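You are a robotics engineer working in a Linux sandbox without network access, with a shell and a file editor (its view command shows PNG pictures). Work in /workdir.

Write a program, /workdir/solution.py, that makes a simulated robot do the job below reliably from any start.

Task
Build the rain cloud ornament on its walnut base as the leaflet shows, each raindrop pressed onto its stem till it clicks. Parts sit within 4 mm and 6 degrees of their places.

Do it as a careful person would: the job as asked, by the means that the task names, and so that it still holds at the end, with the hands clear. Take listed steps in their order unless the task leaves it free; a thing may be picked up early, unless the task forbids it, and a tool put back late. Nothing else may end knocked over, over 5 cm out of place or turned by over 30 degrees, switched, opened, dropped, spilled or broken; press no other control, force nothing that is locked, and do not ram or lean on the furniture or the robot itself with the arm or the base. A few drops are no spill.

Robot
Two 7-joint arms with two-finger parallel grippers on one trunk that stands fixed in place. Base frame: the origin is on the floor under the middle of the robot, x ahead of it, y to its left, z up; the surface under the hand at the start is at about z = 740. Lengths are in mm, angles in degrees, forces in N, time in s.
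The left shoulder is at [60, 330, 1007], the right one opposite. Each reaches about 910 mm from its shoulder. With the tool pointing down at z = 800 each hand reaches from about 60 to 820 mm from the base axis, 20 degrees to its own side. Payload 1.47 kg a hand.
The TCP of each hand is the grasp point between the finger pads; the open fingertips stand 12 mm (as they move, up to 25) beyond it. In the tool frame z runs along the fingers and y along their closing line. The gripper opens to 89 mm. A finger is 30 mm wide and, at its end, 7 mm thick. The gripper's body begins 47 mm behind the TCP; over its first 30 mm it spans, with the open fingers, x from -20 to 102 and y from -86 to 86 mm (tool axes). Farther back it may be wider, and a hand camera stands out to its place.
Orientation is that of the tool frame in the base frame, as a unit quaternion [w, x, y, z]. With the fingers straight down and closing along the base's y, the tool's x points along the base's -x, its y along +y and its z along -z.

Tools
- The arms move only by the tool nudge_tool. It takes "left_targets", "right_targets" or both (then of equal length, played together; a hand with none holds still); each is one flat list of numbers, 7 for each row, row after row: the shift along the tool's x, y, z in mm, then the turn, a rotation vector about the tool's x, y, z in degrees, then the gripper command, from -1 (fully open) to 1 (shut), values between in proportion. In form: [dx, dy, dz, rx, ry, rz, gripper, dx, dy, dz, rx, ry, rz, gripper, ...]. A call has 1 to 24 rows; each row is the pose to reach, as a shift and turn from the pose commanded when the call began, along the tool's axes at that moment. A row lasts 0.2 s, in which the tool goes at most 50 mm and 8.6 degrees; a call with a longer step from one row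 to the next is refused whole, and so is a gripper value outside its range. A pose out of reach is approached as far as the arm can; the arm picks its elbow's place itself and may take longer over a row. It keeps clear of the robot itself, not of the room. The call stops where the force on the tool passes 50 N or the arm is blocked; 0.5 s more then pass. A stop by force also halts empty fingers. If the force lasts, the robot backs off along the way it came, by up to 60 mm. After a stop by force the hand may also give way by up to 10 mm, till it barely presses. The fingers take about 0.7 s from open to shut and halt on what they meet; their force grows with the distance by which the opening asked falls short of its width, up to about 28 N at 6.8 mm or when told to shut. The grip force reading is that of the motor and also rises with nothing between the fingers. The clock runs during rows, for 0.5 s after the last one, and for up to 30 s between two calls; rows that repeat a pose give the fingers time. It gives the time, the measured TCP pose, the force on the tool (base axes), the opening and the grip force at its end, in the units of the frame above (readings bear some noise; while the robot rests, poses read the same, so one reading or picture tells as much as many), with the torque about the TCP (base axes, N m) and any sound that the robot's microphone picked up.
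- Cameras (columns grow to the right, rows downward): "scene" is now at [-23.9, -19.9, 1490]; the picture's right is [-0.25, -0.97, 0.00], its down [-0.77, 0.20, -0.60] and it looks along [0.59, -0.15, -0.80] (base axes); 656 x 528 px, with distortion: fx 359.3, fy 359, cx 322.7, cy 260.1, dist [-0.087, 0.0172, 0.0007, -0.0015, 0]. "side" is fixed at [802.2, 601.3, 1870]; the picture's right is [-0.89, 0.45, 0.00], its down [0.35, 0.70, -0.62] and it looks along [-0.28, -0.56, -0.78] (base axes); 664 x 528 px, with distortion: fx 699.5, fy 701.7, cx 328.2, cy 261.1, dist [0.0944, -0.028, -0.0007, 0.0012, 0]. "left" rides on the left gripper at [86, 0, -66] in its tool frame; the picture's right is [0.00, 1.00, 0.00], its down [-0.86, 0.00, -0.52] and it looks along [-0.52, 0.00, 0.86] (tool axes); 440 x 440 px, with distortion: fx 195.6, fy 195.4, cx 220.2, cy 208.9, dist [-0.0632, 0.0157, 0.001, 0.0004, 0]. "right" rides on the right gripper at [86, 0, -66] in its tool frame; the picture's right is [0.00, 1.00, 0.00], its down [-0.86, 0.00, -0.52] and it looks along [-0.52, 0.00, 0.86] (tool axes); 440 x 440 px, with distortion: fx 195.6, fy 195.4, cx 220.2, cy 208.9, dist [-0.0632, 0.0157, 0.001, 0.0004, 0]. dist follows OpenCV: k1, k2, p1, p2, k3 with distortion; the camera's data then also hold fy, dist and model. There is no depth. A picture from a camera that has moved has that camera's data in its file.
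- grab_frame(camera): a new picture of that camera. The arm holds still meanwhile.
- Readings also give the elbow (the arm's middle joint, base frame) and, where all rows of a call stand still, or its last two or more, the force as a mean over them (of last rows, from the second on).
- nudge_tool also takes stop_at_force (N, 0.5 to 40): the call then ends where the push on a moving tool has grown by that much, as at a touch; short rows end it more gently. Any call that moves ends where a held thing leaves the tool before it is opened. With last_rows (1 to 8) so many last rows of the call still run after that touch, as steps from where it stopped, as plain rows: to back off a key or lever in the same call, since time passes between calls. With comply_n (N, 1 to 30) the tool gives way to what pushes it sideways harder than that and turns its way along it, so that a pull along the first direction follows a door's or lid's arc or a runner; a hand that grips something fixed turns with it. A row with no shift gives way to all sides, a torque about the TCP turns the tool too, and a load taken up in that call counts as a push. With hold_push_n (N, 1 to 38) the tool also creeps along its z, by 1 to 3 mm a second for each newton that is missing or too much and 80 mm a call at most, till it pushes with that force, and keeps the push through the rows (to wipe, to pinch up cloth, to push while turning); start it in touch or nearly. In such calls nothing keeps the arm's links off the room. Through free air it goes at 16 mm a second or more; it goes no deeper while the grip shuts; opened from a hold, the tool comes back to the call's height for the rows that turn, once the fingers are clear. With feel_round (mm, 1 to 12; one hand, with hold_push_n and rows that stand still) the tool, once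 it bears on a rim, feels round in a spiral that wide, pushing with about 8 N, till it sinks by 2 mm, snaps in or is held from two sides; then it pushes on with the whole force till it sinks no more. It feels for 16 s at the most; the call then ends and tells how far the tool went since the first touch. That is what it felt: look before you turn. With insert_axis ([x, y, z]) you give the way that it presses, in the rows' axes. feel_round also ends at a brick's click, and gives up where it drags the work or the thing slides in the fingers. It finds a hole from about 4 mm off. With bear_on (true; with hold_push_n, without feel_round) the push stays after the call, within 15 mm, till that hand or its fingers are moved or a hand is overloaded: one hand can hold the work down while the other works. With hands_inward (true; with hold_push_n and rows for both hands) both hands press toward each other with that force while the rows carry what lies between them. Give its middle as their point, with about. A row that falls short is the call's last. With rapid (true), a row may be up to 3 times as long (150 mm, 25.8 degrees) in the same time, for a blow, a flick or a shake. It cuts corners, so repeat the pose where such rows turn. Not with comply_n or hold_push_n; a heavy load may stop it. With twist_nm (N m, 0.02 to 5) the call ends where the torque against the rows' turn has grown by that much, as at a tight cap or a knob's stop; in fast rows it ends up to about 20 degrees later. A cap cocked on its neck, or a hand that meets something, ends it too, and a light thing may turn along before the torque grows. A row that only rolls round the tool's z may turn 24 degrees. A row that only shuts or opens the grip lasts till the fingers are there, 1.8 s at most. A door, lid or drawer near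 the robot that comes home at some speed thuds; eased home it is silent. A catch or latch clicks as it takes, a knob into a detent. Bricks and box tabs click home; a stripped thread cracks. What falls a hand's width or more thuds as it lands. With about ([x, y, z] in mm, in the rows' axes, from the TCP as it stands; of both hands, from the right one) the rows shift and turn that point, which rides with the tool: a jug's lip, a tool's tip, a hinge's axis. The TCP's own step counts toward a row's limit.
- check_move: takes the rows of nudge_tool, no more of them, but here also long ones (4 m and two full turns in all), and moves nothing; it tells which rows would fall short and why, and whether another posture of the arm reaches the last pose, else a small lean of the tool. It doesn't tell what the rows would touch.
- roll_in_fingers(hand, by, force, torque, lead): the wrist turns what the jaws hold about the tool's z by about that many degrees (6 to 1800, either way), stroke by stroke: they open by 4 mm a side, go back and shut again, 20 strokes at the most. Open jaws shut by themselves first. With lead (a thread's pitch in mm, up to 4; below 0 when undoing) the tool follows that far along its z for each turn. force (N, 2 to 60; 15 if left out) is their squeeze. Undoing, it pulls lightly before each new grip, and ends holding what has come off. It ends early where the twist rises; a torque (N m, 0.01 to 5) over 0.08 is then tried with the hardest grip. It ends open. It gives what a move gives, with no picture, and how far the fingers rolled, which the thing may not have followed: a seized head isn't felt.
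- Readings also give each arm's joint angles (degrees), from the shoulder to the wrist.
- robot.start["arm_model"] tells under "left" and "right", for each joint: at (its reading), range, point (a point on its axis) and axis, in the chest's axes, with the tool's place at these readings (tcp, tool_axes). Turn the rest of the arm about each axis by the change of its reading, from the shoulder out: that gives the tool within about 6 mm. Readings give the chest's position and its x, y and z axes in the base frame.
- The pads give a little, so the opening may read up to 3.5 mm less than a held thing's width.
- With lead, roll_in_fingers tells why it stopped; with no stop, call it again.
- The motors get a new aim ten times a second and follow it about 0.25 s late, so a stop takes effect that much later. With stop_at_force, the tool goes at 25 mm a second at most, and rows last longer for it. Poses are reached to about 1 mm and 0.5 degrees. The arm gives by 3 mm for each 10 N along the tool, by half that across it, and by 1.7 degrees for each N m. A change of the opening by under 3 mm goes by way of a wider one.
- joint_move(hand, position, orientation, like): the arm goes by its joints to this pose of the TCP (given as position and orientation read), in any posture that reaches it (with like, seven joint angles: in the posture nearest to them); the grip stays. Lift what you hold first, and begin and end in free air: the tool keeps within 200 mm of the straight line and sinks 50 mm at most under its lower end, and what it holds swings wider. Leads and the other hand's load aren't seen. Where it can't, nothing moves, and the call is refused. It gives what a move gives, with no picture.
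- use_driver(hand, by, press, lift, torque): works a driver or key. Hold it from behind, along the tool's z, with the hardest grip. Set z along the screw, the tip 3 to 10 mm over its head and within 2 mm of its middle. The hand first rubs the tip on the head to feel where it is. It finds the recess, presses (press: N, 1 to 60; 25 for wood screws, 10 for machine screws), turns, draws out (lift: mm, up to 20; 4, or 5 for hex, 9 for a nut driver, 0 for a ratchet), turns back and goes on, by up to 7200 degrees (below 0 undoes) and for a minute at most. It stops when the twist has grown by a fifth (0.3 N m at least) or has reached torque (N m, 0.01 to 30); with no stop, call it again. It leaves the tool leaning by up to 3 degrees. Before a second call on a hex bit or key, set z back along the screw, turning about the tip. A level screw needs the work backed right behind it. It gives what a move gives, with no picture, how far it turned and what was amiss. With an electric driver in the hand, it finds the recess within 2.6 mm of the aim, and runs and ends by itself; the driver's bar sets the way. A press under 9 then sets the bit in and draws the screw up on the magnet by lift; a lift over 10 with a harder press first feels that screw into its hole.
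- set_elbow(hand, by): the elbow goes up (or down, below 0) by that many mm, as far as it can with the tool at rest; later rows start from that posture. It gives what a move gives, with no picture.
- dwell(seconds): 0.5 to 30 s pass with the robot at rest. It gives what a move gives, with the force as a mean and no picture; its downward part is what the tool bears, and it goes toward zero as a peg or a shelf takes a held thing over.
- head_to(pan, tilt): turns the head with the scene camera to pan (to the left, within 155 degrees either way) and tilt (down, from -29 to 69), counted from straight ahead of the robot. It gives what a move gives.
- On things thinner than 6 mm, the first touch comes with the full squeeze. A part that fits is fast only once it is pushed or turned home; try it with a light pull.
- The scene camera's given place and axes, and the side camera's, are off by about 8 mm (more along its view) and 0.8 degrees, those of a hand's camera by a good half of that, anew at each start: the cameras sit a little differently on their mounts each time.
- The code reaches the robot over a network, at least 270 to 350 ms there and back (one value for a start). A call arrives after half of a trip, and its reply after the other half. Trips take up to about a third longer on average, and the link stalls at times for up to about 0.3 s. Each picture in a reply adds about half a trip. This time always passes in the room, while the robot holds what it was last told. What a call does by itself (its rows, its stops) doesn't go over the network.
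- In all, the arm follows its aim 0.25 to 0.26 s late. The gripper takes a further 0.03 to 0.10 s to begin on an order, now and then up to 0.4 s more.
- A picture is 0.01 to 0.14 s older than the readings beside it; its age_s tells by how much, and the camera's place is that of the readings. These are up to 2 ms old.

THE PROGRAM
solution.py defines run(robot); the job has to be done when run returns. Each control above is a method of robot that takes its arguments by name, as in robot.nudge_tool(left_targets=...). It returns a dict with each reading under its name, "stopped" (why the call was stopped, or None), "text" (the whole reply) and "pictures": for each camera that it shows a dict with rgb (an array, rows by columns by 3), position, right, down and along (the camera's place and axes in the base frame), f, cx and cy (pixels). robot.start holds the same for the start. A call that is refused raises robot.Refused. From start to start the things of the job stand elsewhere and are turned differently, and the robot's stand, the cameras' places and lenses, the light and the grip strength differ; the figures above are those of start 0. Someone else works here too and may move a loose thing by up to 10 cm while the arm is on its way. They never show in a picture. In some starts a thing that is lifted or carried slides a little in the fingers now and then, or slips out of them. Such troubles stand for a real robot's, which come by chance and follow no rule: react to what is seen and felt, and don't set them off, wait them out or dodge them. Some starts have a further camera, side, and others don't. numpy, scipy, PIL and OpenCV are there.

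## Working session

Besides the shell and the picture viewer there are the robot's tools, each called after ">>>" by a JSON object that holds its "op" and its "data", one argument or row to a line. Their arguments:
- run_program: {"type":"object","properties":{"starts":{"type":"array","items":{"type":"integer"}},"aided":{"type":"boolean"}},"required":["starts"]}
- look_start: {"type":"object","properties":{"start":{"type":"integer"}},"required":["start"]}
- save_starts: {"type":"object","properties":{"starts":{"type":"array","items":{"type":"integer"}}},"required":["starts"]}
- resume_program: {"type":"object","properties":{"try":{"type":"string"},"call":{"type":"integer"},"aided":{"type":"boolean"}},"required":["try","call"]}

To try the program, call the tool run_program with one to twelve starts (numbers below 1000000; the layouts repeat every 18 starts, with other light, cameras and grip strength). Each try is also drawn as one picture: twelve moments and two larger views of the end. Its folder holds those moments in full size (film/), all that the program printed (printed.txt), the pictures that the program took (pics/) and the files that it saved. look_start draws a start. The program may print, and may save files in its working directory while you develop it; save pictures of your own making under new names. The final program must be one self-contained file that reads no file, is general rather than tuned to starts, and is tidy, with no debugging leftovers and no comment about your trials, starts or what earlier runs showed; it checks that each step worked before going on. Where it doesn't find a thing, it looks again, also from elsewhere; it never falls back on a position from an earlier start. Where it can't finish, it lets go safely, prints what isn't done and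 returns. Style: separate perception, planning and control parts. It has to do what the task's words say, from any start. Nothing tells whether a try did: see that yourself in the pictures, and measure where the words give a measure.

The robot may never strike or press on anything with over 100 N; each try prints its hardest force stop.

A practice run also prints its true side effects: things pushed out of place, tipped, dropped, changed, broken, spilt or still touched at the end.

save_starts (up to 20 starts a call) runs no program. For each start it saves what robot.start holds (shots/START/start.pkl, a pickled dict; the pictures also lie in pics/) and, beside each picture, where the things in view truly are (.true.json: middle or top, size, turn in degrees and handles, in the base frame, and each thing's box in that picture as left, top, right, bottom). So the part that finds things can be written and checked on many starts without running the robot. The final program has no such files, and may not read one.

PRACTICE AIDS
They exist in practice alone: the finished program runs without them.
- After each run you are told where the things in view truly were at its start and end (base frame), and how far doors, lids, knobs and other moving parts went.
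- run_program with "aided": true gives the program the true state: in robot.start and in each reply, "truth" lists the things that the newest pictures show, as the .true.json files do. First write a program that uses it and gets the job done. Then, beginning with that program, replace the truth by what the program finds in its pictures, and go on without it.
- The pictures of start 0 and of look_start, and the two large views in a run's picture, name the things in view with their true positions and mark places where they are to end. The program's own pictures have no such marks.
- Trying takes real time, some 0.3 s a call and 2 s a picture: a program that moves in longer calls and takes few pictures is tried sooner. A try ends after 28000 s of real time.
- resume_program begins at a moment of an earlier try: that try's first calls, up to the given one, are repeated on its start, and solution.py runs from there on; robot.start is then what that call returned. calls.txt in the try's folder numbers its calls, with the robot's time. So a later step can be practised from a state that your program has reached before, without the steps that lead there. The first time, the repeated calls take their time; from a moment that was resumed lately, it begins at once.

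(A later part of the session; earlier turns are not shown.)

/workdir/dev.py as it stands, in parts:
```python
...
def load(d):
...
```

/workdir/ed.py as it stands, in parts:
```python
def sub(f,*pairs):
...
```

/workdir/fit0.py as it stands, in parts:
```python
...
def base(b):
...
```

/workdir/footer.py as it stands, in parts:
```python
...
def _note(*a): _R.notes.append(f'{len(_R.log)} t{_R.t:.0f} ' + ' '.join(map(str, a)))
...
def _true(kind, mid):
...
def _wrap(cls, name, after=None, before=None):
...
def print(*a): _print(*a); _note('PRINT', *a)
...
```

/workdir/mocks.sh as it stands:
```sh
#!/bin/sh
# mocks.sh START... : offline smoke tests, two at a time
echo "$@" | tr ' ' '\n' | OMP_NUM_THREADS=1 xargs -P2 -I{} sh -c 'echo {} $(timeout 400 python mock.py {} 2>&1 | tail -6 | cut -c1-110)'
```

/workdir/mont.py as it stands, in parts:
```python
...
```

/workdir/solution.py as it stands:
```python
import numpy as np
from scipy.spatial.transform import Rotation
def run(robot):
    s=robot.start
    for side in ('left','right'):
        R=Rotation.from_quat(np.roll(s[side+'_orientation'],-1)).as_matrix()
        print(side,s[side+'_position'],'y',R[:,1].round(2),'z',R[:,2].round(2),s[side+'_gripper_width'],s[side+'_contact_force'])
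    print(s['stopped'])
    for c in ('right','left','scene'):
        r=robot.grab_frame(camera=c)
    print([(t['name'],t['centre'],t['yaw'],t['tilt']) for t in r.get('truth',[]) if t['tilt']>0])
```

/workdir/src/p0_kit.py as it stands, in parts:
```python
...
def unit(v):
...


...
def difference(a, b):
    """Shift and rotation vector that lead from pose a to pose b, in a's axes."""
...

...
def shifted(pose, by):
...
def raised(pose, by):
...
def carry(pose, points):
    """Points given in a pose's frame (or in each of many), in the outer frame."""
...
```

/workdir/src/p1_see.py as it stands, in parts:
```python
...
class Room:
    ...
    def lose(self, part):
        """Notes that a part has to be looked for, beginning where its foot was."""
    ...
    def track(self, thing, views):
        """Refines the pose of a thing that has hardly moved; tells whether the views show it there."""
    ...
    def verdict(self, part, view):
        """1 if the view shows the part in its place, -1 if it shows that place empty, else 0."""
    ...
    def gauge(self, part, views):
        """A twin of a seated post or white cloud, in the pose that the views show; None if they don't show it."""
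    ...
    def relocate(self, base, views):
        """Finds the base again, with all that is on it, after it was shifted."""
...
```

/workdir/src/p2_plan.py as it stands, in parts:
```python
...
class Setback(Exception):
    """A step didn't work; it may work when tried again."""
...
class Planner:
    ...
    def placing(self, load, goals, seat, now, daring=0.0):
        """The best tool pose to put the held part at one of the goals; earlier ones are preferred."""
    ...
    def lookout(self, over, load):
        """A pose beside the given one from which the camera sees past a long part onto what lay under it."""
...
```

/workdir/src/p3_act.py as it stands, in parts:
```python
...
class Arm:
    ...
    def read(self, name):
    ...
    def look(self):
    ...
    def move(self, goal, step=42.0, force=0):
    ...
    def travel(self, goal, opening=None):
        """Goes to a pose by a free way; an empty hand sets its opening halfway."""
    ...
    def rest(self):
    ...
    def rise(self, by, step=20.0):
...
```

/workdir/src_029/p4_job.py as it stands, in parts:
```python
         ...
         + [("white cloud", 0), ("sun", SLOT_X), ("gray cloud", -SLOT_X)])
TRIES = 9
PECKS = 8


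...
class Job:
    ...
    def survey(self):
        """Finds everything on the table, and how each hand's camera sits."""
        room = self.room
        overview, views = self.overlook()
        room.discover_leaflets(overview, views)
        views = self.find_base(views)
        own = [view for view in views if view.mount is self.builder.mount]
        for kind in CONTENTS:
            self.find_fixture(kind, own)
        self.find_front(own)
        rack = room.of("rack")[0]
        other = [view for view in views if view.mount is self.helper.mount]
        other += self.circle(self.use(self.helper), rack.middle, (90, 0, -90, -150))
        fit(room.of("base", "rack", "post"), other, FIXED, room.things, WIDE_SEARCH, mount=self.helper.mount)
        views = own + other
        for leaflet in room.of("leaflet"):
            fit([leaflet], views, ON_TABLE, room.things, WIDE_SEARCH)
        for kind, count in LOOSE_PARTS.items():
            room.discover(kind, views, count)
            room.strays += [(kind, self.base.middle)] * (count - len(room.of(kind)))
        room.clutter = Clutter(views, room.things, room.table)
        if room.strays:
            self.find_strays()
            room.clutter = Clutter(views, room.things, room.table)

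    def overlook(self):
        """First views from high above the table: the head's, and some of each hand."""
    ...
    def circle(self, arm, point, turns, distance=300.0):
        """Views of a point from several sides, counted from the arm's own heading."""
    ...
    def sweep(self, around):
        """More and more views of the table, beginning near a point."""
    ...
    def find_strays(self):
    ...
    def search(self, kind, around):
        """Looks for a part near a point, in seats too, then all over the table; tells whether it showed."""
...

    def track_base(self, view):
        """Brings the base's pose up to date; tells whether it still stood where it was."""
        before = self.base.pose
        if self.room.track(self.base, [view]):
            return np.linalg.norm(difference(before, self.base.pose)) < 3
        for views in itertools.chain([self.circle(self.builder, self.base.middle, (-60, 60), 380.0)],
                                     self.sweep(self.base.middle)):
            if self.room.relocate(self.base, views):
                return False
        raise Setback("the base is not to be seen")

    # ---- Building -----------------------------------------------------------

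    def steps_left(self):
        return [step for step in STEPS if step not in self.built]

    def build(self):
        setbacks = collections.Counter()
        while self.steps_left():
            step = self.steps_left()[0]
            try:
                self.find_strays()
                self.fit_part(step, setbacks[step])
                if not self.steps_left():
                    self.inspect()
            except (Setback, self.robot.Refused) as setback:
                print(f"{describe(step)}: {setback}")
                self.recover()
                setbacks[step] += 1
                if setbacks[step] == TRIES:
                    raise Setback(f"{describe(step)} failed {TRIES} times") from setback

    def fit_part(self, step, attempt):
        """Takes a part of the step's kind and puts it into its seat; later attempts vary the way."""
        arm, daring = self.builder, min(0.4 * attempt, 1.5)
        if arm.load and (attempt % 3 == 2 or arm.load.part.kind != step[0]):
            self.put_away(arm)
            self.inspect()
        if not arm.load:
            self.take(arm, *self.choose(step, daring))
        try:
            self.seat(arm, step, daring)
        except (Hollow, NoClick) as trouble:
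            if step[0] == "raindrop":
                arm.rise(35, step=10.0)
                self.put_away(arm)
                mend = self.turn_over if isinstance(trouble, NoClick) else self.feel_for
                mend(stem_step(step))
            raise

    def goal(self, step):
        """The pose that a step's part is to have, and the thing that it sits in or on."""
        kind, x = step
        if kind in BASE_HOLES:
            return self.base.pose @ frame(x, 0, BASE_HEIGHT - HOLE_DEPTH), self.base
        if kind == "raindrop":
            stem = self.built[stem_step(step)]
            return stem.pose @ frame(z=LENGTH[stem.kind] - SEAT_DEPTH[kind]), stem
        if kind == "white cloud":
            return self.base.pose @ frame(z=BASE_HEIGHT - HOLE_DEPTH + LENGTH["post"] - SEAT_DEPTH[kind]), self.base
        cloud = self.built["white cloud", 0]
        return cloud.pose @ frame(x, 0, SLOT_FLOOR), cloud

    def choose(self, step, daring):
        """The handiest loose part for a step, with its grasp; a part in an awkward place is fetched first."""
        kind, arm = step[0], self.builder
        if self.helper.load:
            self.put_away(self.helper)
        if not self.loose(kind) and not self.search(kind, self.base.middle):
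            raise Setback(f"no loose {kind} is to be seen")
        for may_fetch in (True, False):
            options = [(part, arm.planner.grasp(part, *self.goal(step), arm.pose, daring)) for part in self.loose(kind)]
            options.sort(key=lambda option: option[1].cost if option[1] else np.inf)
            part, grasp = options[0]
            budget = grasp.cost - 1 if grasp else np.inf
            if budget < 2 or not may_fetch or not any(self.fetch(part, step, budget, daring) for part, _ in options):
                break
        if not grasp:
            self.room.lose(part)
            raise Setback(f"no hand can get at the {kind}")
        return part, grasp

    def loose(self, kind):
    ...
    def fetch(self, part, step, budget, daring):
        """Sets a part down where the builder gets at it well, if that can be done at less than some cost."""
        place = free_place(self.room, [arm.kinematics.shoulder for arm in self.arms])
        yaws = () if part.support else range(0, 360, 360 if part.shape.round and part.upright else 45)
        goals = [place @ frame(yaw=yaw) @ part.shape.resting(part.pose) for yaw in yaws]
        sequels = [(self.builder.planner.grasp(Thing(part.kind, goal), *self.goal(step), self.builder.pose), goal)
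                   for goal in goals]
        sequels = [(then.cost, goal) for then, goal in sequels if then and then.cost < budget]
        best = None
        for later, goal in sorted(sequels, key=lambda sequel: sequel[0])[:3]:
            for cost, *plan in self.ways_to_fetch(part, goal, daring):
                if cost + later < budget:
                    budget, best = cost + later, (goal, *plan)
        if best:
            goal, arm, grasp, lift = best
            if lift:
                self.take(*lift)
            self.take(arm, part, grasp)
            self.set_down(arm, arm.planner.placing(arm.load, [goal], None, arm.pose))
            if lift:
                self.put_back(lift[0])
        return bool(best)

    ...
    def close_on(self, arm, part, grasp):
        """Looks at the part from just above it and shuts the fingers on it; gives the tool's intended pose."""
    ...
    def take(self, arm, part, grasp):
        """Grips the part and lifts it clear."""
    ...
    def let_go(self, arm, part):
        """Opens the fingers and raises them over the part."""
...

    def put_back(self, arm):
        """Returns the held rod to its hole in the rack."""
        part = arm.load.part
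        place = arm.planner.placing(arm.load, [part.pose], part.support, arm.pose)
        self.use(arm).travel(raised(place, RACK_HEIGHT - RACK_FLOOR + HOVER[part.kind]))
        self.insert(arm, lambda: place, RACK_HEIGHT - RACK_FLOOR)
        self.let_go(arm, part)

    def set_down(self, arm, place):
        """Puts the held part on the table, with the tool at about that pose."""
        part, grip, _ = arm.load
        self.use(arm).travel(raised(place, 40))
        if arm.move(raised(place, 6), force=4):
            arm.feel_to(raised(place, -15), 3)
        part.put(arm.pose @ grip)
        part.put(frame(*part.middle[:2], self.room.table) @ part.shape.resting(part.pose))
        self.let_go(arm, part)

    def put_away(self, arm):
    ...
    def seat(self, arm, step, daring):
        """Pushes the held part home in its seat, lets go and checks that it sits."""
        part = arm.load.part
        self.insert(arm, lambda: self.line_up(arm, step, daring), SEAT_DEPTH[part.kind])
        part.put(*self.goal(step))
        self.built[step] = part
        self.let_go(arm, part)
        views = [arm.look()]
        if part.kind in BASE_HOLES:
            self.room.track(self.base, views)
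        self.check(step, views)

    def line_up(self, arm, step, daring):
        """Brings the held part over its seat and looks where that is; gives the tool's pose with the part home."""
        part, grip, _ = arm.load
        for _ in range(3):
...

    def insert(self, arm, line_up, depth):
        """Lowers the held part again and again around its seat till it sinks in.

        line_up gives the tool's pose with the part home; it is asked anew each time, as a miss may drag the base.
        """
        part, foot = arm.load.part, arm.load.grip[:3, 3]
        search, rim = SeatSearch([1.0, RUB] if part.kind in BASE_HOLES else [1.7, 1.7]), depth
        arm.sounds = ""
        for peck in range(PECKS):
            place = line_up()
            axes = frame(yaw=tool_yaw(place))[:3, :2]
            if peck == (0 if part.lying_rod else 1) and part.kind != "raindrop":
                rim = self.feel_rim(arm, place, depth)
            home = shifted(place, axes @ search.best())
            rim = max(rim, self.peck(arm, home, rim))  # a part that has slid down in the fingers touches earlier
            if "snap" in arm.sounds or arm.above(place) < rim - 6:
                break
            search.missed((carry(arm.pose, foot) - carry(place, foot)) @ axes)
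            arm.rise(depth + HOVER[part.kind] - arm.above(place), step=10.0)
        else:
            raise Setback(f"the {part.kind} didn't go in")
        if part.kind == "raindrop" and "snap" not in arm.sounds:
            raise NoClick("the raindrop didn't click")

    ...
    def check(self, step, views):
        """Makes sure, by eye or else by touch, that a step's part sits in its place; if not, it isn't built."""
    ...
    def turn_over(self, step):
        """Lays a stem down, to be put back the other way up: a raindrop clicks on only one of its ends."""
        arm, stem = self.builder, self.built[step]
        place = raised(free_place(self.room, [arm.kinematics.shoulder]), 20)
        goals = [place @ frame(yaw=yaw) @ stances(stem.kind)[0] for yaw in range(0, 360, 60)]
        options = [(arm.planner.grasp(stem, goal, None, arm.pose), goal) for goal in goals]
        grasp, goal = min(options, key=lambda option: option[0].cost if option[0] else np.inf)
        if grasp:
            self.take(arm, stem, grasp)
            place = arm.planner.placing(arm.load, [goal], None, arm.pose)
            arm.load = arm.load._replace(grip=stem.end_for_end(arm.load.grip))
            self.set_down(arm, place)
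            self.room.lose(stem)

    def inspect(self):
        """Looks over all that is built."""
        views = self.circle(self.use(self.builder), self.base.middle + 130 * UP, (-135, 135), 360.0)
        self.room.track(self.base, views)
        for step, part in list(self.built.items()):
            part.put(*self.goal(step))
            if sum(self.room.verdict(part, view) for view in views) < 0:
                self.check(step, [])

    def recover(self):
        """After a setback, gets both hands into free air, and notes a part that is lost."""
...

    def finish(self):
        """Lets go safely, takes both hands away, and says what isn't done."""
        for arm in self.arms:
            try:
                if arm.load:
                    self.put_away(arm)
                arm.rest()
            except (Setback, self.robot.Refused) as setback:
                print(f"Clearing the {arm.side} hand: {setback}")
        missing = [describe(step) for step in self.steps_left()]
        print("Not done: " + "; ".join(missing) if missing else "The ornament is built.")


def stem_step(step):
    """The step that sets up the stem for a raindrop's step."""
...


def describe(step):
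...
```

```bash
cd /workdir && sed -n '/^class Room/,$p' src/p1_see.py; cat footer.py; cat ed.py; cat mk.sh
```

```text
class Room:
    """What is known of the things on the table."""

    def __init__(self):
        self.table = TABLE_Z
        self.things = []
        self.clutter = None
        self.strays = []

    def of(self, *kinds):
        return [thing for thing in self.things if thing.kind in kinds]

    def lose(self, part):
        """Notes that a part has to be looked for, beginning where its foot was."""
        self.things = [thing for thing in self.things if thing is not part]
        self.strays.append((part.kind, part.pose[:3, 3]))

    def top(self):
        """The height of the highest part."""
        return max([carry(part.pose, part.shape.skin)[:, 2].max() for part in self.of(*LENGTH)], default=self.table)

    def floors(self):
        """A map of how far above the table a part would rest; below zero where none is looked for."""
        ground = lattice(AREA_X, AREA_Y, [self.table + 10])
        heights = np.where((ground[:, 0] > TABLE_X[0] + 20) & (ground[:, 0] < TABLE_X[1] - 20), 0.0, -1.0)
        for thing in self.of("base", "leaflet", *CONTENTS):
            heights[thing.distance(ground) < 0] = -1 if thing.kind == "leaflet" else thing.shape.corners[:, 2].max()
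        if self.clutter:
            heights[self.clutter.distance(ground) < 15] = -1
        return heights.reshape(len(AREA_X), len(AREA_Y))

    def belief(self, thing, views, trust=0.2):
        """How well the views bear out the thing's pose (0 to 1); trust is what edges count without the colour."""
        if thing.lying_rod:
            return gleam_scores(thing, thing.pose[None], views, self.things)[0]
        edges = agreement([thing], views, self.things)
        return edges * min(1.0, trust + colouring(thing, views, self.things) / LEAST_COLOUR.get(thing.kind, 0.5))

    def settle(self, thing, views, leaning=False):
        """Fits a roughly placed thing to the nearest views that show it; gives the belief in it."""
        near = sorted((v for v in views if v.shows(carry(thing.pose, thing.shape.core), self.things).mean() > 0.3),
                      key=lambda view: np.linalg.norm(view.eye - thing.middle))[:5]
        if not near:
            return 0.0
        size = np.ptp(thing.shape.corners, axis=0).max()
        span, turn = 8 if size < 90 or thing.shape.round else 18, 25 if size < 90 else 8
        snap(thing, near, (span, span, 14 * leaning, 22 * leaning, 22 * leaning, turn), self.things)
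        return self.belief(thing, near) * min(1.0, 0.6 + 0.2 * len(near))

    def candidates(self, kind, views, stance=np.eye(4), height=0.0, count=3):
        """Things of a kind that the views may show on the table, or at a height on a block, each with its belief."""
        known = [t for t in self.things if t.kind not in UNLIKE.get(kind, ())]
        floors = self.floors()
        found = spot(kind, views, self.table + height, known, stance, count, floors > 0 if height else floors == 0)
        for thing in found:
            cell = np.round((thing.middle[:2] - [AREA_X[0], AREA_Y[0]]) / CELL).astype(int)
            thing.pose = raised(thing.pose, floors[tuple(cell)] - height)
        return [(self.settle(thing, views), thing) for thing in found]

    def likeliest(self, candidates, least, count):
        """The candidates with the most belief that don't clash with each other or with known things."""
        kept = []
        for belief, thing in sorted(candidates, key=lambda pair: -pair[0]):
            if belief > least and all(t.distance(thing.middle) > 1 for t in self.things + kept):
                kept.append(thing)
        return kept[:count]

    def discover(self, kind, views, count):
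        """Adds up to so many standing parts of a kind that the views surely show."""
        self.things += self.likeliest(self.candidates(kind, views, count=count + 2), 0.6, count)

    def guesses(self, kind, views, count=2):
        """The likeliest new parts of a kind that the views show, however they may have come to rest."""
        rests = itertools.product(stances(kind), (0, BASE_HEIGHT))
        return self.likeliest([pair for rest in rests for pair in self.candidates(kind, views, *rest, 4)], 0.33, count)

    def confirm(self, guess, views, origin):
        """Adds a guessed part if close views bear it out, resting or leaning on something; tells whether they do.

        A rod's ends look alike; one that has toppled mostly lies with its foot toward its origin.
        """
        parts = [guess] + [part for part in self.guesses(guess.kind, views) if guess.distance(part.middle) < 50]
        found = [(self.settle(part, views), part) for part in parts]
        if len(views) > 1:
            twins = [Thing(part.kind, frame(*part.middle[:2], self.table + 20, yaw) @ shifted(part.pose, -part.middle))
                     for part in parts for yaw in range(0, 360, 360 if part.shape.round else 60)]
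            found += [(self.settle(twin, views, leaning=True) - 0.1, twin) for twin in twins]
        found = self.likeliest(found, 0.48 if guess.kind == "gray cloud" else 0.55, 1)
        if found and found[0].lying_rod and (origin - found[0].middle) @ found[0].pose[:3, 2] > 0:
            found[0].pose = found[0].end_for_end(found[0].pose)
        self.things += found
        return bool(found)

    def discover_leaflets(self, overview, views):
        """Adds the leaflets whose whole outline the overview shows."""
        for leaflet in spot("leaflet", [overview] + views, self.table, stance=LEAFLET_LEAN, count=4):
            fit([leaflet], [overview], (30, 30, 5, 0.5, 0.5, 10), (), WIDE_SEARCH)
            if agreement([leaflet], [overview]) > 0.55:
                leaflet.pose = frame(*leaflet.pose[:2, 3], self.table, heading(leaflet.pose[:3, 0])) @ LEAFLET_LEAN
                self.things.append(leaflet)

    def discover_fixture(self, kind, views):
        """Adds the rack or the holder, known by the coloured parts in it; tells whether it showed."""
        options = []
        for (belief, fixture), yaw in itertools.product(self.candidates(kind, views, count=4), (0, 180)):
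            parts = [Thing(name, fixture.pose @ frame(yaw=yaw) @ frame(*place), fixture)
                     for name, place in CONTENTS[kind]]
            filled = np.mean([colouring(part, views, [fixture]) for part in parts if part.kind in ("post", "sun")])
            options.append((belief * filled, [fixture] + parts))
        belief, things = max(options, key=lambda pair: pair[0], default=(0, []))
        if belief > 0.4:
            self.things += things
        return belief > 0.4

    def track(self, thing, views):
        """Refines the pose of a thing that has hardly moved; tells whether the views show it there."""
        before = thing.pose
        freedom = (3, 3, 0, 0, 0, 0 if thing.shape.round and thing.upright else 2)
        best, pose = 0.45, before
        for reaches in SEARCHES:
            thing.pose = before
            fit([thing], views, freedom, self.things, reaches)
            belief = self.belief(thing, views, trust=0.7)
            if belief > best + 0.05:
                best, pose = belief, thing.pose
        there = best > LEAST_BELIEF.get(thing.kind, 0.5)
        thing.pose = pose if there else before
        return there

    def verdict(self, part, view):
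        """1 if the view shows the part in its place, -1 if it shows that place empty, else 0."""
        twin, others = Thing(part.kind, part.pose), [thing for thing in self.things if thing is not part]
        edge_on = not part.shape.round and abs(unit(view.eye - part.middle) @ part.pose[:3, 1]) < 0.25
        if edge_on or view.shows(carry(part.pose, part.shape.core), others).mean() < 0.4:
            return 0
        if part.kind.endswith("stem") and hole_gapes(part, view, others):
            return -1
        fit([twin], [view], (1.5, 1.5, 1, 0, 0, 0 if part.shape.round else 1), others)
        share = agreement([twin], [view], others)
        return int(share > 0.6) - int(share < 0.45)

    def gauge(self, part, views):
        """A twin of a seated post or white cloud, in the pose that the views show; None if they don't show it."""
        twin, others = Thing(part.kind, part.pose), [thing for thing in self.things if thing is not part]
        freedom = (0, 0, 0, 2, 2, 0) if part.shape.round else (6, 6, 3, 2, 2, 2)
        best, pose = 0.5, None
        for reaches in SEARCHES:
            twin.pose = part.pose
            fit([twin], views, freedom, others, reaches, pivot=part.pose)
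            share = agreement([twin], views, others)
            if share > best + 0.05:
                best, pose = share, twin.pose
        return None if pose is None else Thing(part.kind, pose)

    def relocate(self, base, views):
        """Finds the base again, with all that is on it, after it was shifted."""
        elsewhere = Room()
        elsewhere.table = self.table
        elsewhere.things = self.of("leaflet", "rack", "holder")
        for belief, found in elsewhere.candidates("base", views, count=1):
            if belief > 0.55:
                base.pose = found.pose @ frame(yaw=0 if found.pose[:3, 0] @ base.pose[:3, 0] > 0 else 180)
                return True
        return False


# ---- DEV FOOTER ----
import pickle, time, traceback
np.set_printoptions(suppress=True, linewidth=200, precision=1)
class _Rec:
    def __init__(s, r):
        s._r = r; s.start = r.start; s.Refused = r.Refused; s.log = []; s.notes = []; s.t = 0; s.truth = None
    def __getattr__(s, n):
        def f(**k):
            try: r = getattr(s._r, n)(**k)
            except s.Refused as e:
                s.log.append((n, k, str(e))); raise
            d = {a: b for a, b in r.items() if a != 'text' and (a != 'pictures' or n == 'grab_frame')}
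            if 'pictures' in d: d['pictures'] = {c: {a: b for a, b in p.items() if a != 'rgb'} for c, p in d['pictures'].items()}
            s.log.append((n, k, d)); s.t = r.get('time_s', s.t)
            if n == 'grab_frame': s.truth = r.get('truth')
            if r.get('stopped') and 'as much as' not in r['stopped']: _note('STOP', r['stopped'][:60])
            for a in r:
                if 'out of reach' in a or 'fell' in a: _note('SHORT', a, r[a], r['left_joint angles'], r['right_joint angles'])
            if r.get('heard'): _note('HEARD', r['heard'])
            return r
        return f
_R = None
def _note(*a): _R.notes.append(f'{len(_R.log)} t{_R.t:.0f} ' + ' '.join(map(str, a)))
_NAME = {'walnut base': 'base', 'brass post': 'post', 'small gray cloud': 'gray cloud'}
def _true(kind, mid):
    c = [t for t in _R.truth or [] if _NAME.get(t['name'], t['name']) == kind]
    return min(c, key=lambda t: np.linalg.norm(t['centre'] - mid)) if c else None
def _wrap(cls, name, after=None, before=None):
    f = getattr(cls, name)
    def g(s, *a, **k):
        if before: before(s, *a, **k)
        r = f(s, *a, **k)
        if after: after(s, r, *a, **k)
        return r
    setattr(cls, name, g)
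def _tl(p): return f'{p[:3,3].round()} yaw{wrap(tool_yaw(p)):.0f} tilt{np.degrees(np.arcsin(p[2,0])):.0f}'
def _look(s, v):
    if s.load:
        t = Thing(s.load.part.kind, s.pose @ s.load.grip); u = _true(t.kind, t.middle)
        _R.log[-1][2]['load'] = (t.kind, s.load.grip)
        if u: _note('held', t.kind, 'true-est(tool)', (u['centre'] - t.middle) @ s.pose[:3, :3], 'tilt', u['tilt'], 'w', s.opening, s.read('grip_force'))
    _R.log[-1][2]['extra'] = (s.opening, s.mount.error.copy(), [(t.kind, t.pose) for t in s.planner.room.things])
_wrap(Arm, 'look', _look)
_wrap(Job, 'take', before=lambda s, arm, part, g: _note('TAKE', arm.side[0], part.kind, _tl(g.pick), f'cost{g.cost:.1f}'))
_wrap(Job, 'seat', after=lambda s, r, arm, step, *a: _note('SEATED', step, _tl(arm.pose), np.int32(arm.read('joint angles'))))
_wrap(Arm, 'feel_to', lambda s, r, goal, f: _note('feel', f, s.pose[:3, 3] - goal[:3, 3], s.read('contact_force'), 'stop' * bool(s.reading['stopped'])))
_wrap(SeatSearch, 'missed', lambda s, r, o: _note('MISS', o))
def _tb(s, t, *a, **k): s._b = t.pose
def _ta(s, r, t, views, *a, **k):
    u = _true(t.kind, t.middle)
    _note('track', t.kind, r, f'{s.belief(t, views):.2f}', difference(s._b, t.pose)[[0, 1, 5]], 'true-est', u and (u['centre'] - t.middle))
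_wrap(Room, 'track', _ta, _tb)
_wrap(Job, 'survey', lambda s, r: _note('SURVEY', [a.mount.error for a in s.arms], [(t.kind, *np.int32(t.pose[:2, 3]).tolist(), int(heading(t.pose[:3, 0]))) for t in s.room.things if not t.support]))
_wrap(Job, 'search', before=lambda s, *a: _note('SEARCH', *a), after=lambda s, r, *a: _note('FOUND', r, s.room.things[-1].middle, s.room.things[-1].pose[:3, 2].round(2).tolist(), _true(a[0], s.room.things[-1].middle)))
_wrap(Job, 'tally', lambda s, r, part, v, *a: r != (1, 0) and _note('tally', part.kind, r, len(v)))
_wrap(Job, 'feel_for', before=lambda s, *a, **k: _note('FEELFOR', a, k))
_wrap(Job, 'turn_over', before=lambda s, *a: _note('TURNOVER', a))
_wrap(Arm, 'rub', lambda s, r: _note('RUB', s.read('contact_force')))
_wrap(Job, 'feel_rim', lambda s, r, *a: _note('RIM', round(r, 1)))
_wrap(Planner, 'route', lambda s, r, *a: r[1].min() < 12 and _note('tight', np.int32(np.minimum(r[1], 99)).tolist()))
_wrap(Job, 'set_down', before=lambda s, arm, p: _note('SETDOWN', arm.side, _tl(p)))
_wrap(Job, 'peck', lambda s, r, arm, p, rim: _note('PECK', _tl(p), f'rim{rim:.1f} touch{r:.1f} left{arm.above(p):.1f}'))
_wrap(Arm, 'unwind', before=lambda s, g: _note('UNWIND', s.side, int(s.askew), np.int32(s.read('joint angles'))))
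_print = print
def print(*a): _print(*a); _note('PRINT', *a)
_run = run
#EXTRA
def run(robot):
    global _R
    _R = _Rec(robot)
    try: _run(_R)
    except Exception:
        print(traceback.format_exc()[-900:])
    finally:
        _print('t', _R.t, 'cpu', round(time.process_time()))
        if getattr(robot, 'replay', False) is not True:
            open('notes.txt', 'w').write('\n'.join(_R.notes) + '\n')
            pickle.dump(({k: v for k, v in robot.start.items() if k not in ('pictures', 'text')}, _R.log), open('log.pkl', 'wb'))
def sub(f,*pairs):
    f='/workdir/src/'+{'0':'p0_kit','1':'p1_see','2':'p2_plan','3':'p3_act','4':'p4_job'}[f]+'.py' if len(f)==1 else f
    s=open(f).read()
    for a,b in zip(pairs[::2],pairs[1::2]):
        if isinstance(a,tuple):
            i=s.index(a[0]);j=s.index(a[1],i+1) if a[1] else len(s);s=s[:i]+b+s[j:]
        else:
            assert s.count(a)==1,(f,a,s.count(a))
            s=s.replace(a,b)
    open(f,'w').write(s)
#!/bin/sh
# mk.sh [extra.py] : dev build; mk.sh final : clean build
cd /workdir
if [ "$1" = final ]; then cat src/p*.py > solution.py; else cat src/p*.py footer.py $1 > solution.py; fi
python -c "import ast;ast.parse(open('solution.py').read())"; wc -l solution.py
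```

```bash
cd /workdir && cat > e25.py <<'EOF'
from ed import sub
sub('4',
'''TRIES = 9
PECKS = 8
''','''CLOUD_STEP = ("white cloud", 0)
TRIES = 9
PECKS = 8
LEAN = 2.6  # how far the top of a post or of the white cloud may stand off before it is set right
''',
('    def track_base(self, view):','    # ---- Building ---'),
'''    def track_base(self, views):
        """Brings the base's pose up to date, from more views if need be; tells whether it still stood where it was."""
        before = self.base.pose
        if not self.room.track(self.base, views):
            wider = itertools.chain([self.circle(self.builder, self.base.middle, (-60, 60), 380.0)],
                                    self.sweep(self.base.middle))
            if not any(self.room.track(self.base, more) or self.room.relocate(self.base, more) for more in wider):
                raise Setback("the base is not to be seen")
        return np.linalg.norm(difference(before, self.base.pose)) < 3

''',
'''                self.find_strays()
                self.fit_part(step, setbacks[step])
                if not self.steps_left():
''','''                self.fit_part(step, setbacks[step])
                if step == CLOUD_STEP or not self.steps_left():
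''',
'cloud = self.built["white cloud", 0]','cloud = self.built[CLOUD_STEP]',
'''        if not self.loose(kind) and not self.search(kind, self.base.middle):
            raise Setback(f"no loose {kind} is to be seen")
        for may_fetch in (True, False):
''','''        for may_fetch in (True, False):
            self.find_strays()
            if not self.loose(kind) and not self.search(kind, self.base.middle):
                raise Setback(f"no loose {kind} is to be seen")
''',
'''            self.set_down(arm, arm.planner.placing(arm.load, [goal], None, arm.pose))
            if lift:
                self.put_back(lift[0])
''','''            self.set_down(arm, arm.planner.placing(arm.load, [raised(goal, z) for z in (0, 5, 10)], None, arm.pose))
            if lift:
                self.put_away(lift[0])
''',
('    def put_back(self, arm):','    def set_down('),
'''    def put_back(self, arm):
        """Returns the held part to its hole in the rack or the holder."""
        part = arm.load.part
        place = arm.planner.placing(arm.load, [part.pose], part.support, arm.pose)
        depth = part.support.shape.corners[:, 2].max() - part.offset[2, 3]
        self.use(arm).travel(raised(place, depth + HOVER[part.kind]))
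        self.insert(arm, lambda: place, depth)
        self.let_go(arm, part)

''',
'''        self.let_go(arm, part)

    def put_away(self, arm):
        """Sets the held part down on a free place, in any way in which it rests, from as low as the hand allows."""
''','''        self.let_go(arm, part)
        if part.lying_rod:
            self.room.lose(part)  # it may roll

    def put_away(self, arm):
        """Puts the held part back, or else on a free place, in any way in which it rests, from as low as may be."""
        if arm.load.part.support in self.room.of(*CONTENTS):
            with contextlib.suppress(Setback):
                self.put_back(arm)
                return
        arm.rise(35, step=10.0)
''',
'''                arm.rise(35, step=10.0)
                self.put_away(arm)
                mend''','''                self.put_away(arm)
                mend''',
'''        self.check(step, views)

    def line_up''','''        self.check(step, views)
        if part.kind == "post":
            self.plumb(step, views)

    def line_up''',
('        part, grip, _ = arm.load\n        for _ in range(3):','    def insert('),
'''        kind = step[0]
        for _ in range(4):
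            goal, support = self.goal(step)
            tool = np.linalg.inv(goal) @ arm.planner.placing(arm.load, [goal], support, arm.pose, daring)
            over = raised(goal @ tool, SEAT_DEPTH[kind] + HOVER[kind])
            self.use(arm).travel(arm.planner.lookout(over, arm.load) if step == CLOUD_STEP else over)
            views = [arm.look()]
            if support.kind == "white cloud" and self.room.track(support, views) or self.track_base(views):
                if np.linalg.norm(difference(arm.pose, over)) > 15:
                    arm.travel(over)
                return self.goal(step)[0] @ tool
        raise Setback("the base doesn't stay in one place")

''',
'''            self.set_down(arm, place)
            self.room.lose(stem)
''','''            self.set_down(arm, place)
''',
('    def inspect(self):','    def recover('),
'''    def plumb(self, step, views):
        """Sets a post or the white cloud upright if it leans, as its holes leave it some play."""
        part, arm, top = self.built[step], self.builder, LENGTH[step[0]] * UP
        for _ in range(3):
            seen = self.room.gauge(part, views) or part
            lean = carry(seen.pose, top) - carry(part.pose, top)
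            if lean[2] > 4:
                self.take_off(step, seen.pose)
            if np.hypot(*lean[:2]) < LEAN:
                return
            grasp = arm.planner.grasp(part, *self.goal(step), arm.pose, closing=unit(lean))
            if not grasp:
                break
            along = unit(np.cross(grasp.pick[:3, 1], UP))
            off = (seen.pose @ np.linalg.inv(part.pose) @ grasp.pick - grasp.pick)[:3, 3]
            self.close_on(arm, part, grasp._replace(pick=shifted(grasp.pick, along * (off @ along))))
            arm.move(grasp.pick, step=1.4)
            self.let_go(arm, part)
            views = self.view_ornament()
        print(f"The {describe(step)} may lean a little.")

    def take_off(self, step, pose):
        """Takes a part away that has stuck in some pose over its seat, and sees to what is under it."""
        part, arm = self.built[step], self.builder
        part.pose = pose
        grasp = arm.planner.grasp(part, *self.goal(step), arm.pose)
        if grasp:
            self.take(arm, part, grasp)
            self.put_away(arm)
            self.inspect()
        raise Setback(f"the {part.kind} didn't go right down")

    def view_ornament(self):
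        views = self.circle(self.use(self.builder), self.base.middle + 130 * UP, (-135, 135), 360.0)
        return views if self.track_base(views) else self.view_ornament()

    def inspect(self):
        """Looks over all that is built."""
        views = self.view_ornament()
        for step, part in list(self.built.items()):
            part.put(*self.goal(step))
            if sum(self.room.verdict(part, view) for view in views) < 0:
                self.check(step, [])
        for step in [CLOUD_STEP] if CLOUD_STEP in self.built else [step for step in self.built if step[0] == "post"]:
            self.plumb(step, views)

''')
EOF
python e25.py && cat drop.py | head -70 && cat dev.py | head -90
```

```text
# forced slips
_seed = None
_orig_getattr = _Rec.__getattr__
_ARM = {}
def _ga(s, n):
    f = _orig_getattr(s, n)
    if n != 'nudge_tool': return f
    def g(**k):
        key = next(a for a in k if a.endswith('_targets')); arm = _ARM.get(key.split('_')[0]); rows = np.reshape(k[key], (-1, 7)).copy()
        if arm and arm.load and getattr(arm, '_doom', None) and len(k) == 1 and len(rows) >= 5:
            arm._doom -= 1
            if arm._doom == 0:
                i = _RNG.integers(0, len(rows) - 1); rows = rows[:i + 3]; rows[i:, 6] = 1 - 2 * (arm.load.width + 14) / 89
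                f(**{key: rows.ravel().tolist()}); f(**{key: [0, 0, 0, 0, 0, 0, rows[-1, 6]]}); r = dict(f(**{key: [0, 0, 0, 0, 0, 0, 1]})); r['stopped'] = 'forced: left the tool'
                _note('FORCED', arm.load.part.kind); return r
        return f(**k)
    return g
_Rec.__getattr__ = _ga
def _tk(s, arm, part, g):
    _ARM[arm.side] = arm; step = s.steps_left()[0]; arm._doom = 0
    if step in _TODO: _TODO.remove(step); arm._doom = 1 if _RNG.random() < 0.2 else 2
_wrap(Job, 'take', before=_tk)
def _run(robot):
    global _RNG, _TODO, STEPS, TRIES
    seed = int(abs(robot.start['left_position'][0] * 10 + robot.start['right_position'][1] * 1000)); _RNG = np.random.default_rng(seed)
    mode = MODES[seed % len(MODES)]; _note('MODE', mode); TRIES = 5
    ALL = list(STEPS)
    if mode == 'stems': ALL = ALL[:5] + ALL[10:12]; _TODO = list(ALL)
    if mode == 'flip': ALL = ALL[:10]; _TODO = [ALL[_RNG.integers(3)], ALL[3 + _RNG.integers(2)]]
    if mode == 'drops': ALL = ALL[:10]; _TODO = ALL[5:]
    if mode == 'tops': ALL = ALL[10:]; _TODO = ALL[:1] + ALL[3:]
    if mode == 'cloud': ALL = ALL[10:13]; _TODO = ALL[2:]
    job = Job(robot); job.survey()
    for step in ALL:
        STEPS = [s for s in ALL if s in job.built] + [step]; insp = job.inspect
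        if step != ALL[-1]: job.inspect = lambda: None
        try: job.build()
        except (Setback, KeyError) as e: print('GAVE UP', step, e); job.room.strays.clear()
        job.inspect = insp
    STEPS = ALL; job.finish()
MODES = ['flip', 'flip', 'tops']
import glob,pickle,sys,time,json
exec(''.join(open(f).read() for f in sorted(glob.glob('/workdir/src/p*.py'))))
from mont import mont
np.set_printoptions(suppress=True,linewidth=200,precision=2)
NAME={'walnut base':'base','brass post':'post','small gray cloud':'gray cloud'}
STARTS=(0,1,3,4,5,7,9,10,11,12,16,17)
def load(d):
    S=pickle.load(open(f'/workdir/runs/{d}/shots.pkl','rb'));M={c:Mount() for c in('left','right','scene','side')};V=[]
    for p in S:
        c=p['cam'];v=View(p,M[c],p['read'].get(c+'_gripper_width'));v.tag=p['tag'];v.cam=c;v.truth=p['truth'];V.append(v)
    return V,M
def true_things(tr):
    out=[Thing(NAME.get(t['name'],t['name']),frame(*t['centre'][:2],t['foot_top_z'][0],t['yaw'])) for t in tr]
    P=[t for t in out if t.kind=='post']
    if len(P)==2: out.append(Thing('rack',frame(P[0].pose[0,3]-22,(P[0].pose[1,3]+P[1].pose[1,3])/2,740,-90)))
    for t in list(out):
        if t.kind=='sun': out.append(Thing('holder',frame(t.pose[0,3],t.pose[1,3]+45,740,-90)))
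    return out
def start_truth(s):
    from lib0 import truth
    return true_things(truth(s%18))
def desc(t): return np.r_[t.pose[:3,3],heading(t.pose[:3,0])].round(1)
def draw(v,things,hiders=(),s=2,crop=None,gain=1.3):
    im=np.clip(cv2.resize(v.rgb[...,::-1]*(0.6+0.4*v.clear[...,None]).astype(np.float32),None,fx=s,fy=s,interpolation=cv2.INTER_CUBIC)*gain,0,255).astype(np.uint8)
    for t in things:
        _,px,n=visible_edges(t,t.pose,v,hiders);o,f=find_edges(v,px,n,2.5)
        for p,g in zip(px,f&(abs(o)<.75)): cv2.circle(im,tuple(np.int32(np.round((p+.5)*s-.5))),1 if s>1.5 else 0,(0,255,0) if g else (0,0,255),-1)
    if crop:
        c=np.int32(v.project(things[0].middle)*s);im=cv2.getRectSubPix(im,(crop,crop),(float(c[0]),float(c[1])))
    return im
def pic(run,n,mount,opening=89):
    f=glob.glob(f'/workdir/runs/{run}/pics/{n:03d}_*.png')[0];p=json.load(open(f[:-3]+'json'));p['rgb']=cv2.imread(f)[...,::-1]
    return View(p,mount,opening)
def piclist(run): return sorted((int(f.split('/')[-1].split('_')[0]),f.split('_')[-1][:-4]) for f in glob.glob(f'/workdir/runs/{run}/pics/*.png') if not f.split('/')[-1].startswith('000'))
def survey(run):
    P=piclist(run);M={c:Mount() for c in('left','right','scene')}
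    k=next(i for i in range(4,len(P)) if P[i-1][1]=='left' and P[i][1]=='right')
    V={c:[pic(run,n,M[c],None if c=='scene' else 89) for n,cc in P[:k] if cc==c] for c in M}
    own,other,ov=V['right'],V['left'],V['scene'][0];room=Room();first=other[:2]+own[:2]
    room.discover_leaflets(ov,first);base=spot('base',first,740,room.things)[0]
    fit([base], own, (30, 30, 3, 0, 0, 10), (), WIDE_SEARCH, mount=M['right']);room.table=base.pose[2,3];room.things.append(base)
    for kind in CONTENTS: room.discover_fixture(kind,own)
    base.pose=base.pose@frame(yaw=90+90*plate_side(base,own,room.things))
    fit(room.of("base", "rack", "post"), other, FIXED, room.things, WIDE_SEARCH, mount=M['left']);views=own+other
    for l in room.of('leaflet'): fit([l], views, ON_TABLE, room.things, WIDE_SEARCH)
    room.discover("white cloud", views, 1);room.discover("raindrop", views, 5)
    room.clutter = Clutter(views, room.things, room.table)
    return room,M,views,ov
def plan_img(room,s=0.6):
    im=np.full((int(850*s),int(1400*s),3),60,np.uint8);P=lambda p:np.int32(np.c_[(700-p[:,1])*s,(1000-p[:,0])*s])
    c=lattice(AREA_X,AREA_Y,[745]);c=c[room.clutter.distance(c)<0.5]
    for p,z in zip(P(c),c[:,-1]): cv2.rectangle(im,tuple(p-1),tuple(p+1),(0,int(np.clip(z-740,0,255)),200),-1)
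    for t in room.things: cv2.polylines(im,[cv2.convexHull(P(carry(t.pose,t.shape.corners)))],True,(255,255,255))
    return im
def rp(r,s='right'):
    p=frame(*r[s+'_position']);p[:3,:3]=Rotation.from_quat(np.roll(r[s+'_orientation'],-1)).as_matrix();return p
@functools.cache
def getlog(run):
    st,L=pickle.load(open(f'/workdir/runs/{run}/log.pkl','rb'));G=[i+1 for i,c in enumerate(L) if c[0]=='grab_frame']
    return st,L,dict(zip(G,piclist(run)))
def at(run,call):
    """view and room as they were at that grab_frame call"""
    st,L,P=getlog(run);r=L[call-1][2];M=Mount();op,M.error,T=r['extra'];v=pic(run,P[call][0],M,op);v.truth=r.get('truth');v.load=r.get('load');v.opening=op;v.cam=P[call][1]
    room=Room();room.things=[Thing(k,p) for k,p in T];room.table=room.of('base')[0].pose[2,3] if room.of('base') else 740.
    return v,room
def notes(run,*keys): return [(int(l.split()[0]),l.split(None,2)[2].strip()) for l in open(f'/workdir/runs/{run}/notes.txt') if len(l.split())>2 and l.split()[2] in keys]
def runs(n): return sorted((d.split('/')[-1] for d in glob.glob(f'/workdir/runs/{n}_*')),key=lambda d:int(d.split('start')[1]))
import re
def vec(s,i=0): return np.array(re.findall(r'\[(.*?)\]',s)[i].replace(',',' ').split(),float)
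def job_at(run,call):
    st,L,P=getlog(run)
    class Rb: start=st;Refused=KeyError
    J=Job(Rb);R=J.room;R.__dict__.update(survey(run)[0].__dict__);R.things=at(run,max(c for c in P if c<=call))[1].things;J.base=R.of('base')[0]
    for t in R.things:
        for f in R.of('rack','holder'):
            if t.kind in LENGTH and t.upright and f.distance(t.pose[:3,3])<0: t.put(t.pose,f)
    for s in STEPS:
        try: g,sup=J.goal(s)
        except KeyError: break
        for t in R.of(s[0]):
            if np.linalg.norm(t.pose[:3,3]-g[:3,3])<5: J.built[s]=t;t.put(t.pose,sup)
    return J
tl=lambda p:f'{wrap(tool_yaw(p)):.0f}/{np.degrees(np.arcsin(p[2,0])):.0f}'
```

```bash
cd /workdir && cat > e26.py <<'EOF'
from ed import sub
sub('4',
('    def build(self):','    def fit_part('),
'''    def build(self):
        """Works through the steps; after a setback it goes on from the first one that isn't sound."""
        step, setbacks = STEPS[0], collections.Counter()
        while step:
            try:
                if step not in self.built:
                    self.fit_part(step, setbacks[step])
                if step == CLOUD_STEP or not self.steps_left():
                    self.inspect()
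                step = next(iter(self.steps_left()), None)
            except (Setback, self.robot.Refused) as setback:
                print(f"{describe(step)}: {setback}")
                self.recover()
                setbacks[step] += 1
                if setbacks[step] == TRIES:
                    raise Setback(f"the {describe(step)} failed {TRIES} times") from setback
                step = min([step] + self.steps_left(), key=STEPS.index)

''',
('    def view_ornament(self):','    def recover('),
'''    def view_ornament(self):
        views = self.circle(self.use(self.builder), self.base.middle + 130 * UP, (-135, 135), 360.0)
        self.track_base(views)
        return views

    def inspect(self):
        """Looks over all that is built, up to the first step that isn't."""
        views, steps = self.view_ornament(), list(itertools.takewhile(self.built.get, STEPS))
        for step in steps:
            self.built[step].put(*self.goal(step))
            if sum(self.room.verdict(self.built[step], view) for view in views) < 0:
                self.check(step, [])
        for step in [CLOUD_STEP] if CLOUD_STEP in steps else [step for step in steps if step[0] == "post"]:
            self.plumb(step, views)

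''',
('    def finish(self):','def stem_step('),
'''    def finish(self):
        """Lets go safely and takes both hands away."""
        for arm in self.arms * 3:
            try:
                if arm.load:
                    self.put_away(arm)
                arm.rest()
            except (Setback, self.robot.Refused) as setback:
                print(f"Clearing the {arm.side} hand: {setback}")
                self.recover()


''',
('def run(robot):',''),
'''def run(robot):
    job = Job(robot)
    try:
        job.survey()
        job.build()
        print("The ornament is built.")
    except (Setback, robot.Refused) as setback:
        print(f"Giving up, as {setback}. Not done: {'; '.join(map(describe, job.steps_left())) or 'the last check'}.")
    finally:
        job.finish()
''')
sub('footer.py',"_print = print\n",
'''def _ga_(s, r, part, views):
    top = LENGTH[part.kind] * UP; u = _true(part.kind, part.middle)
    _note('GAUGE', part.kind, r and (carry(r.pose, top) - carry(part.pose, top)), 'true mid', u and (u['centre'] - part.middle), u and u['tilt'])
_wrap(Room, 'gauge', _ga_)
_print = print
''')
EOF
python e26.py && cat > lean.py <<'EOF'
# forced lean: the hand moves sideways before it lets go of a post or the cloud
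_lg = Job.let_go
def _let_go(s, arm, part):
    step = next((k for k, p in s.built.items() if p is part), None)
    if step in _TODO and arm.load:
        _TODO.remove(step); a = _RNG.random() * 6.283; d = _RNG.uniform(2.5, 5) if part.kind == 'post' else _RNG.uniform(5, 10)
        arm.move(shifted(arm.aim, [d * np.cos(a), d * np.sin(a), 0]), step=1.4); _note('FORCEDLEAN', step, np.array([d * np.cos(a), d * np.sin(a)]), arm.read('contact_force'))
    _lg(s, arm, part)
Job.let_go = _let_go
_run0 = _run
def _run(robot):
    global _RNG, _TODO, STEPS
    seed = int(abs(robot.start['left_position'][0] * 10 + robot.start['right_position'][1] * 1000)); _RNG = np.random.default_rng(seed)
    STEPS = STEPS[10:]; _TODO = [STEPS[0], STEPS[1], STEPS[2], STEPS[4]]
    _run0(robot)
EOF
./mk.sh && timeout 550 ./mocks.sh 0 7 2>&1 | tail -12
```

```text
2279 solution.py
0 The ornament is built. t 518.5999999999901 cpu 49
7 The ornament is built. t 529.1999999999921 cpu 58
```

```bash
cd /workdir && ./mk.sh lean.py
```

```text
2294 solution.py
```

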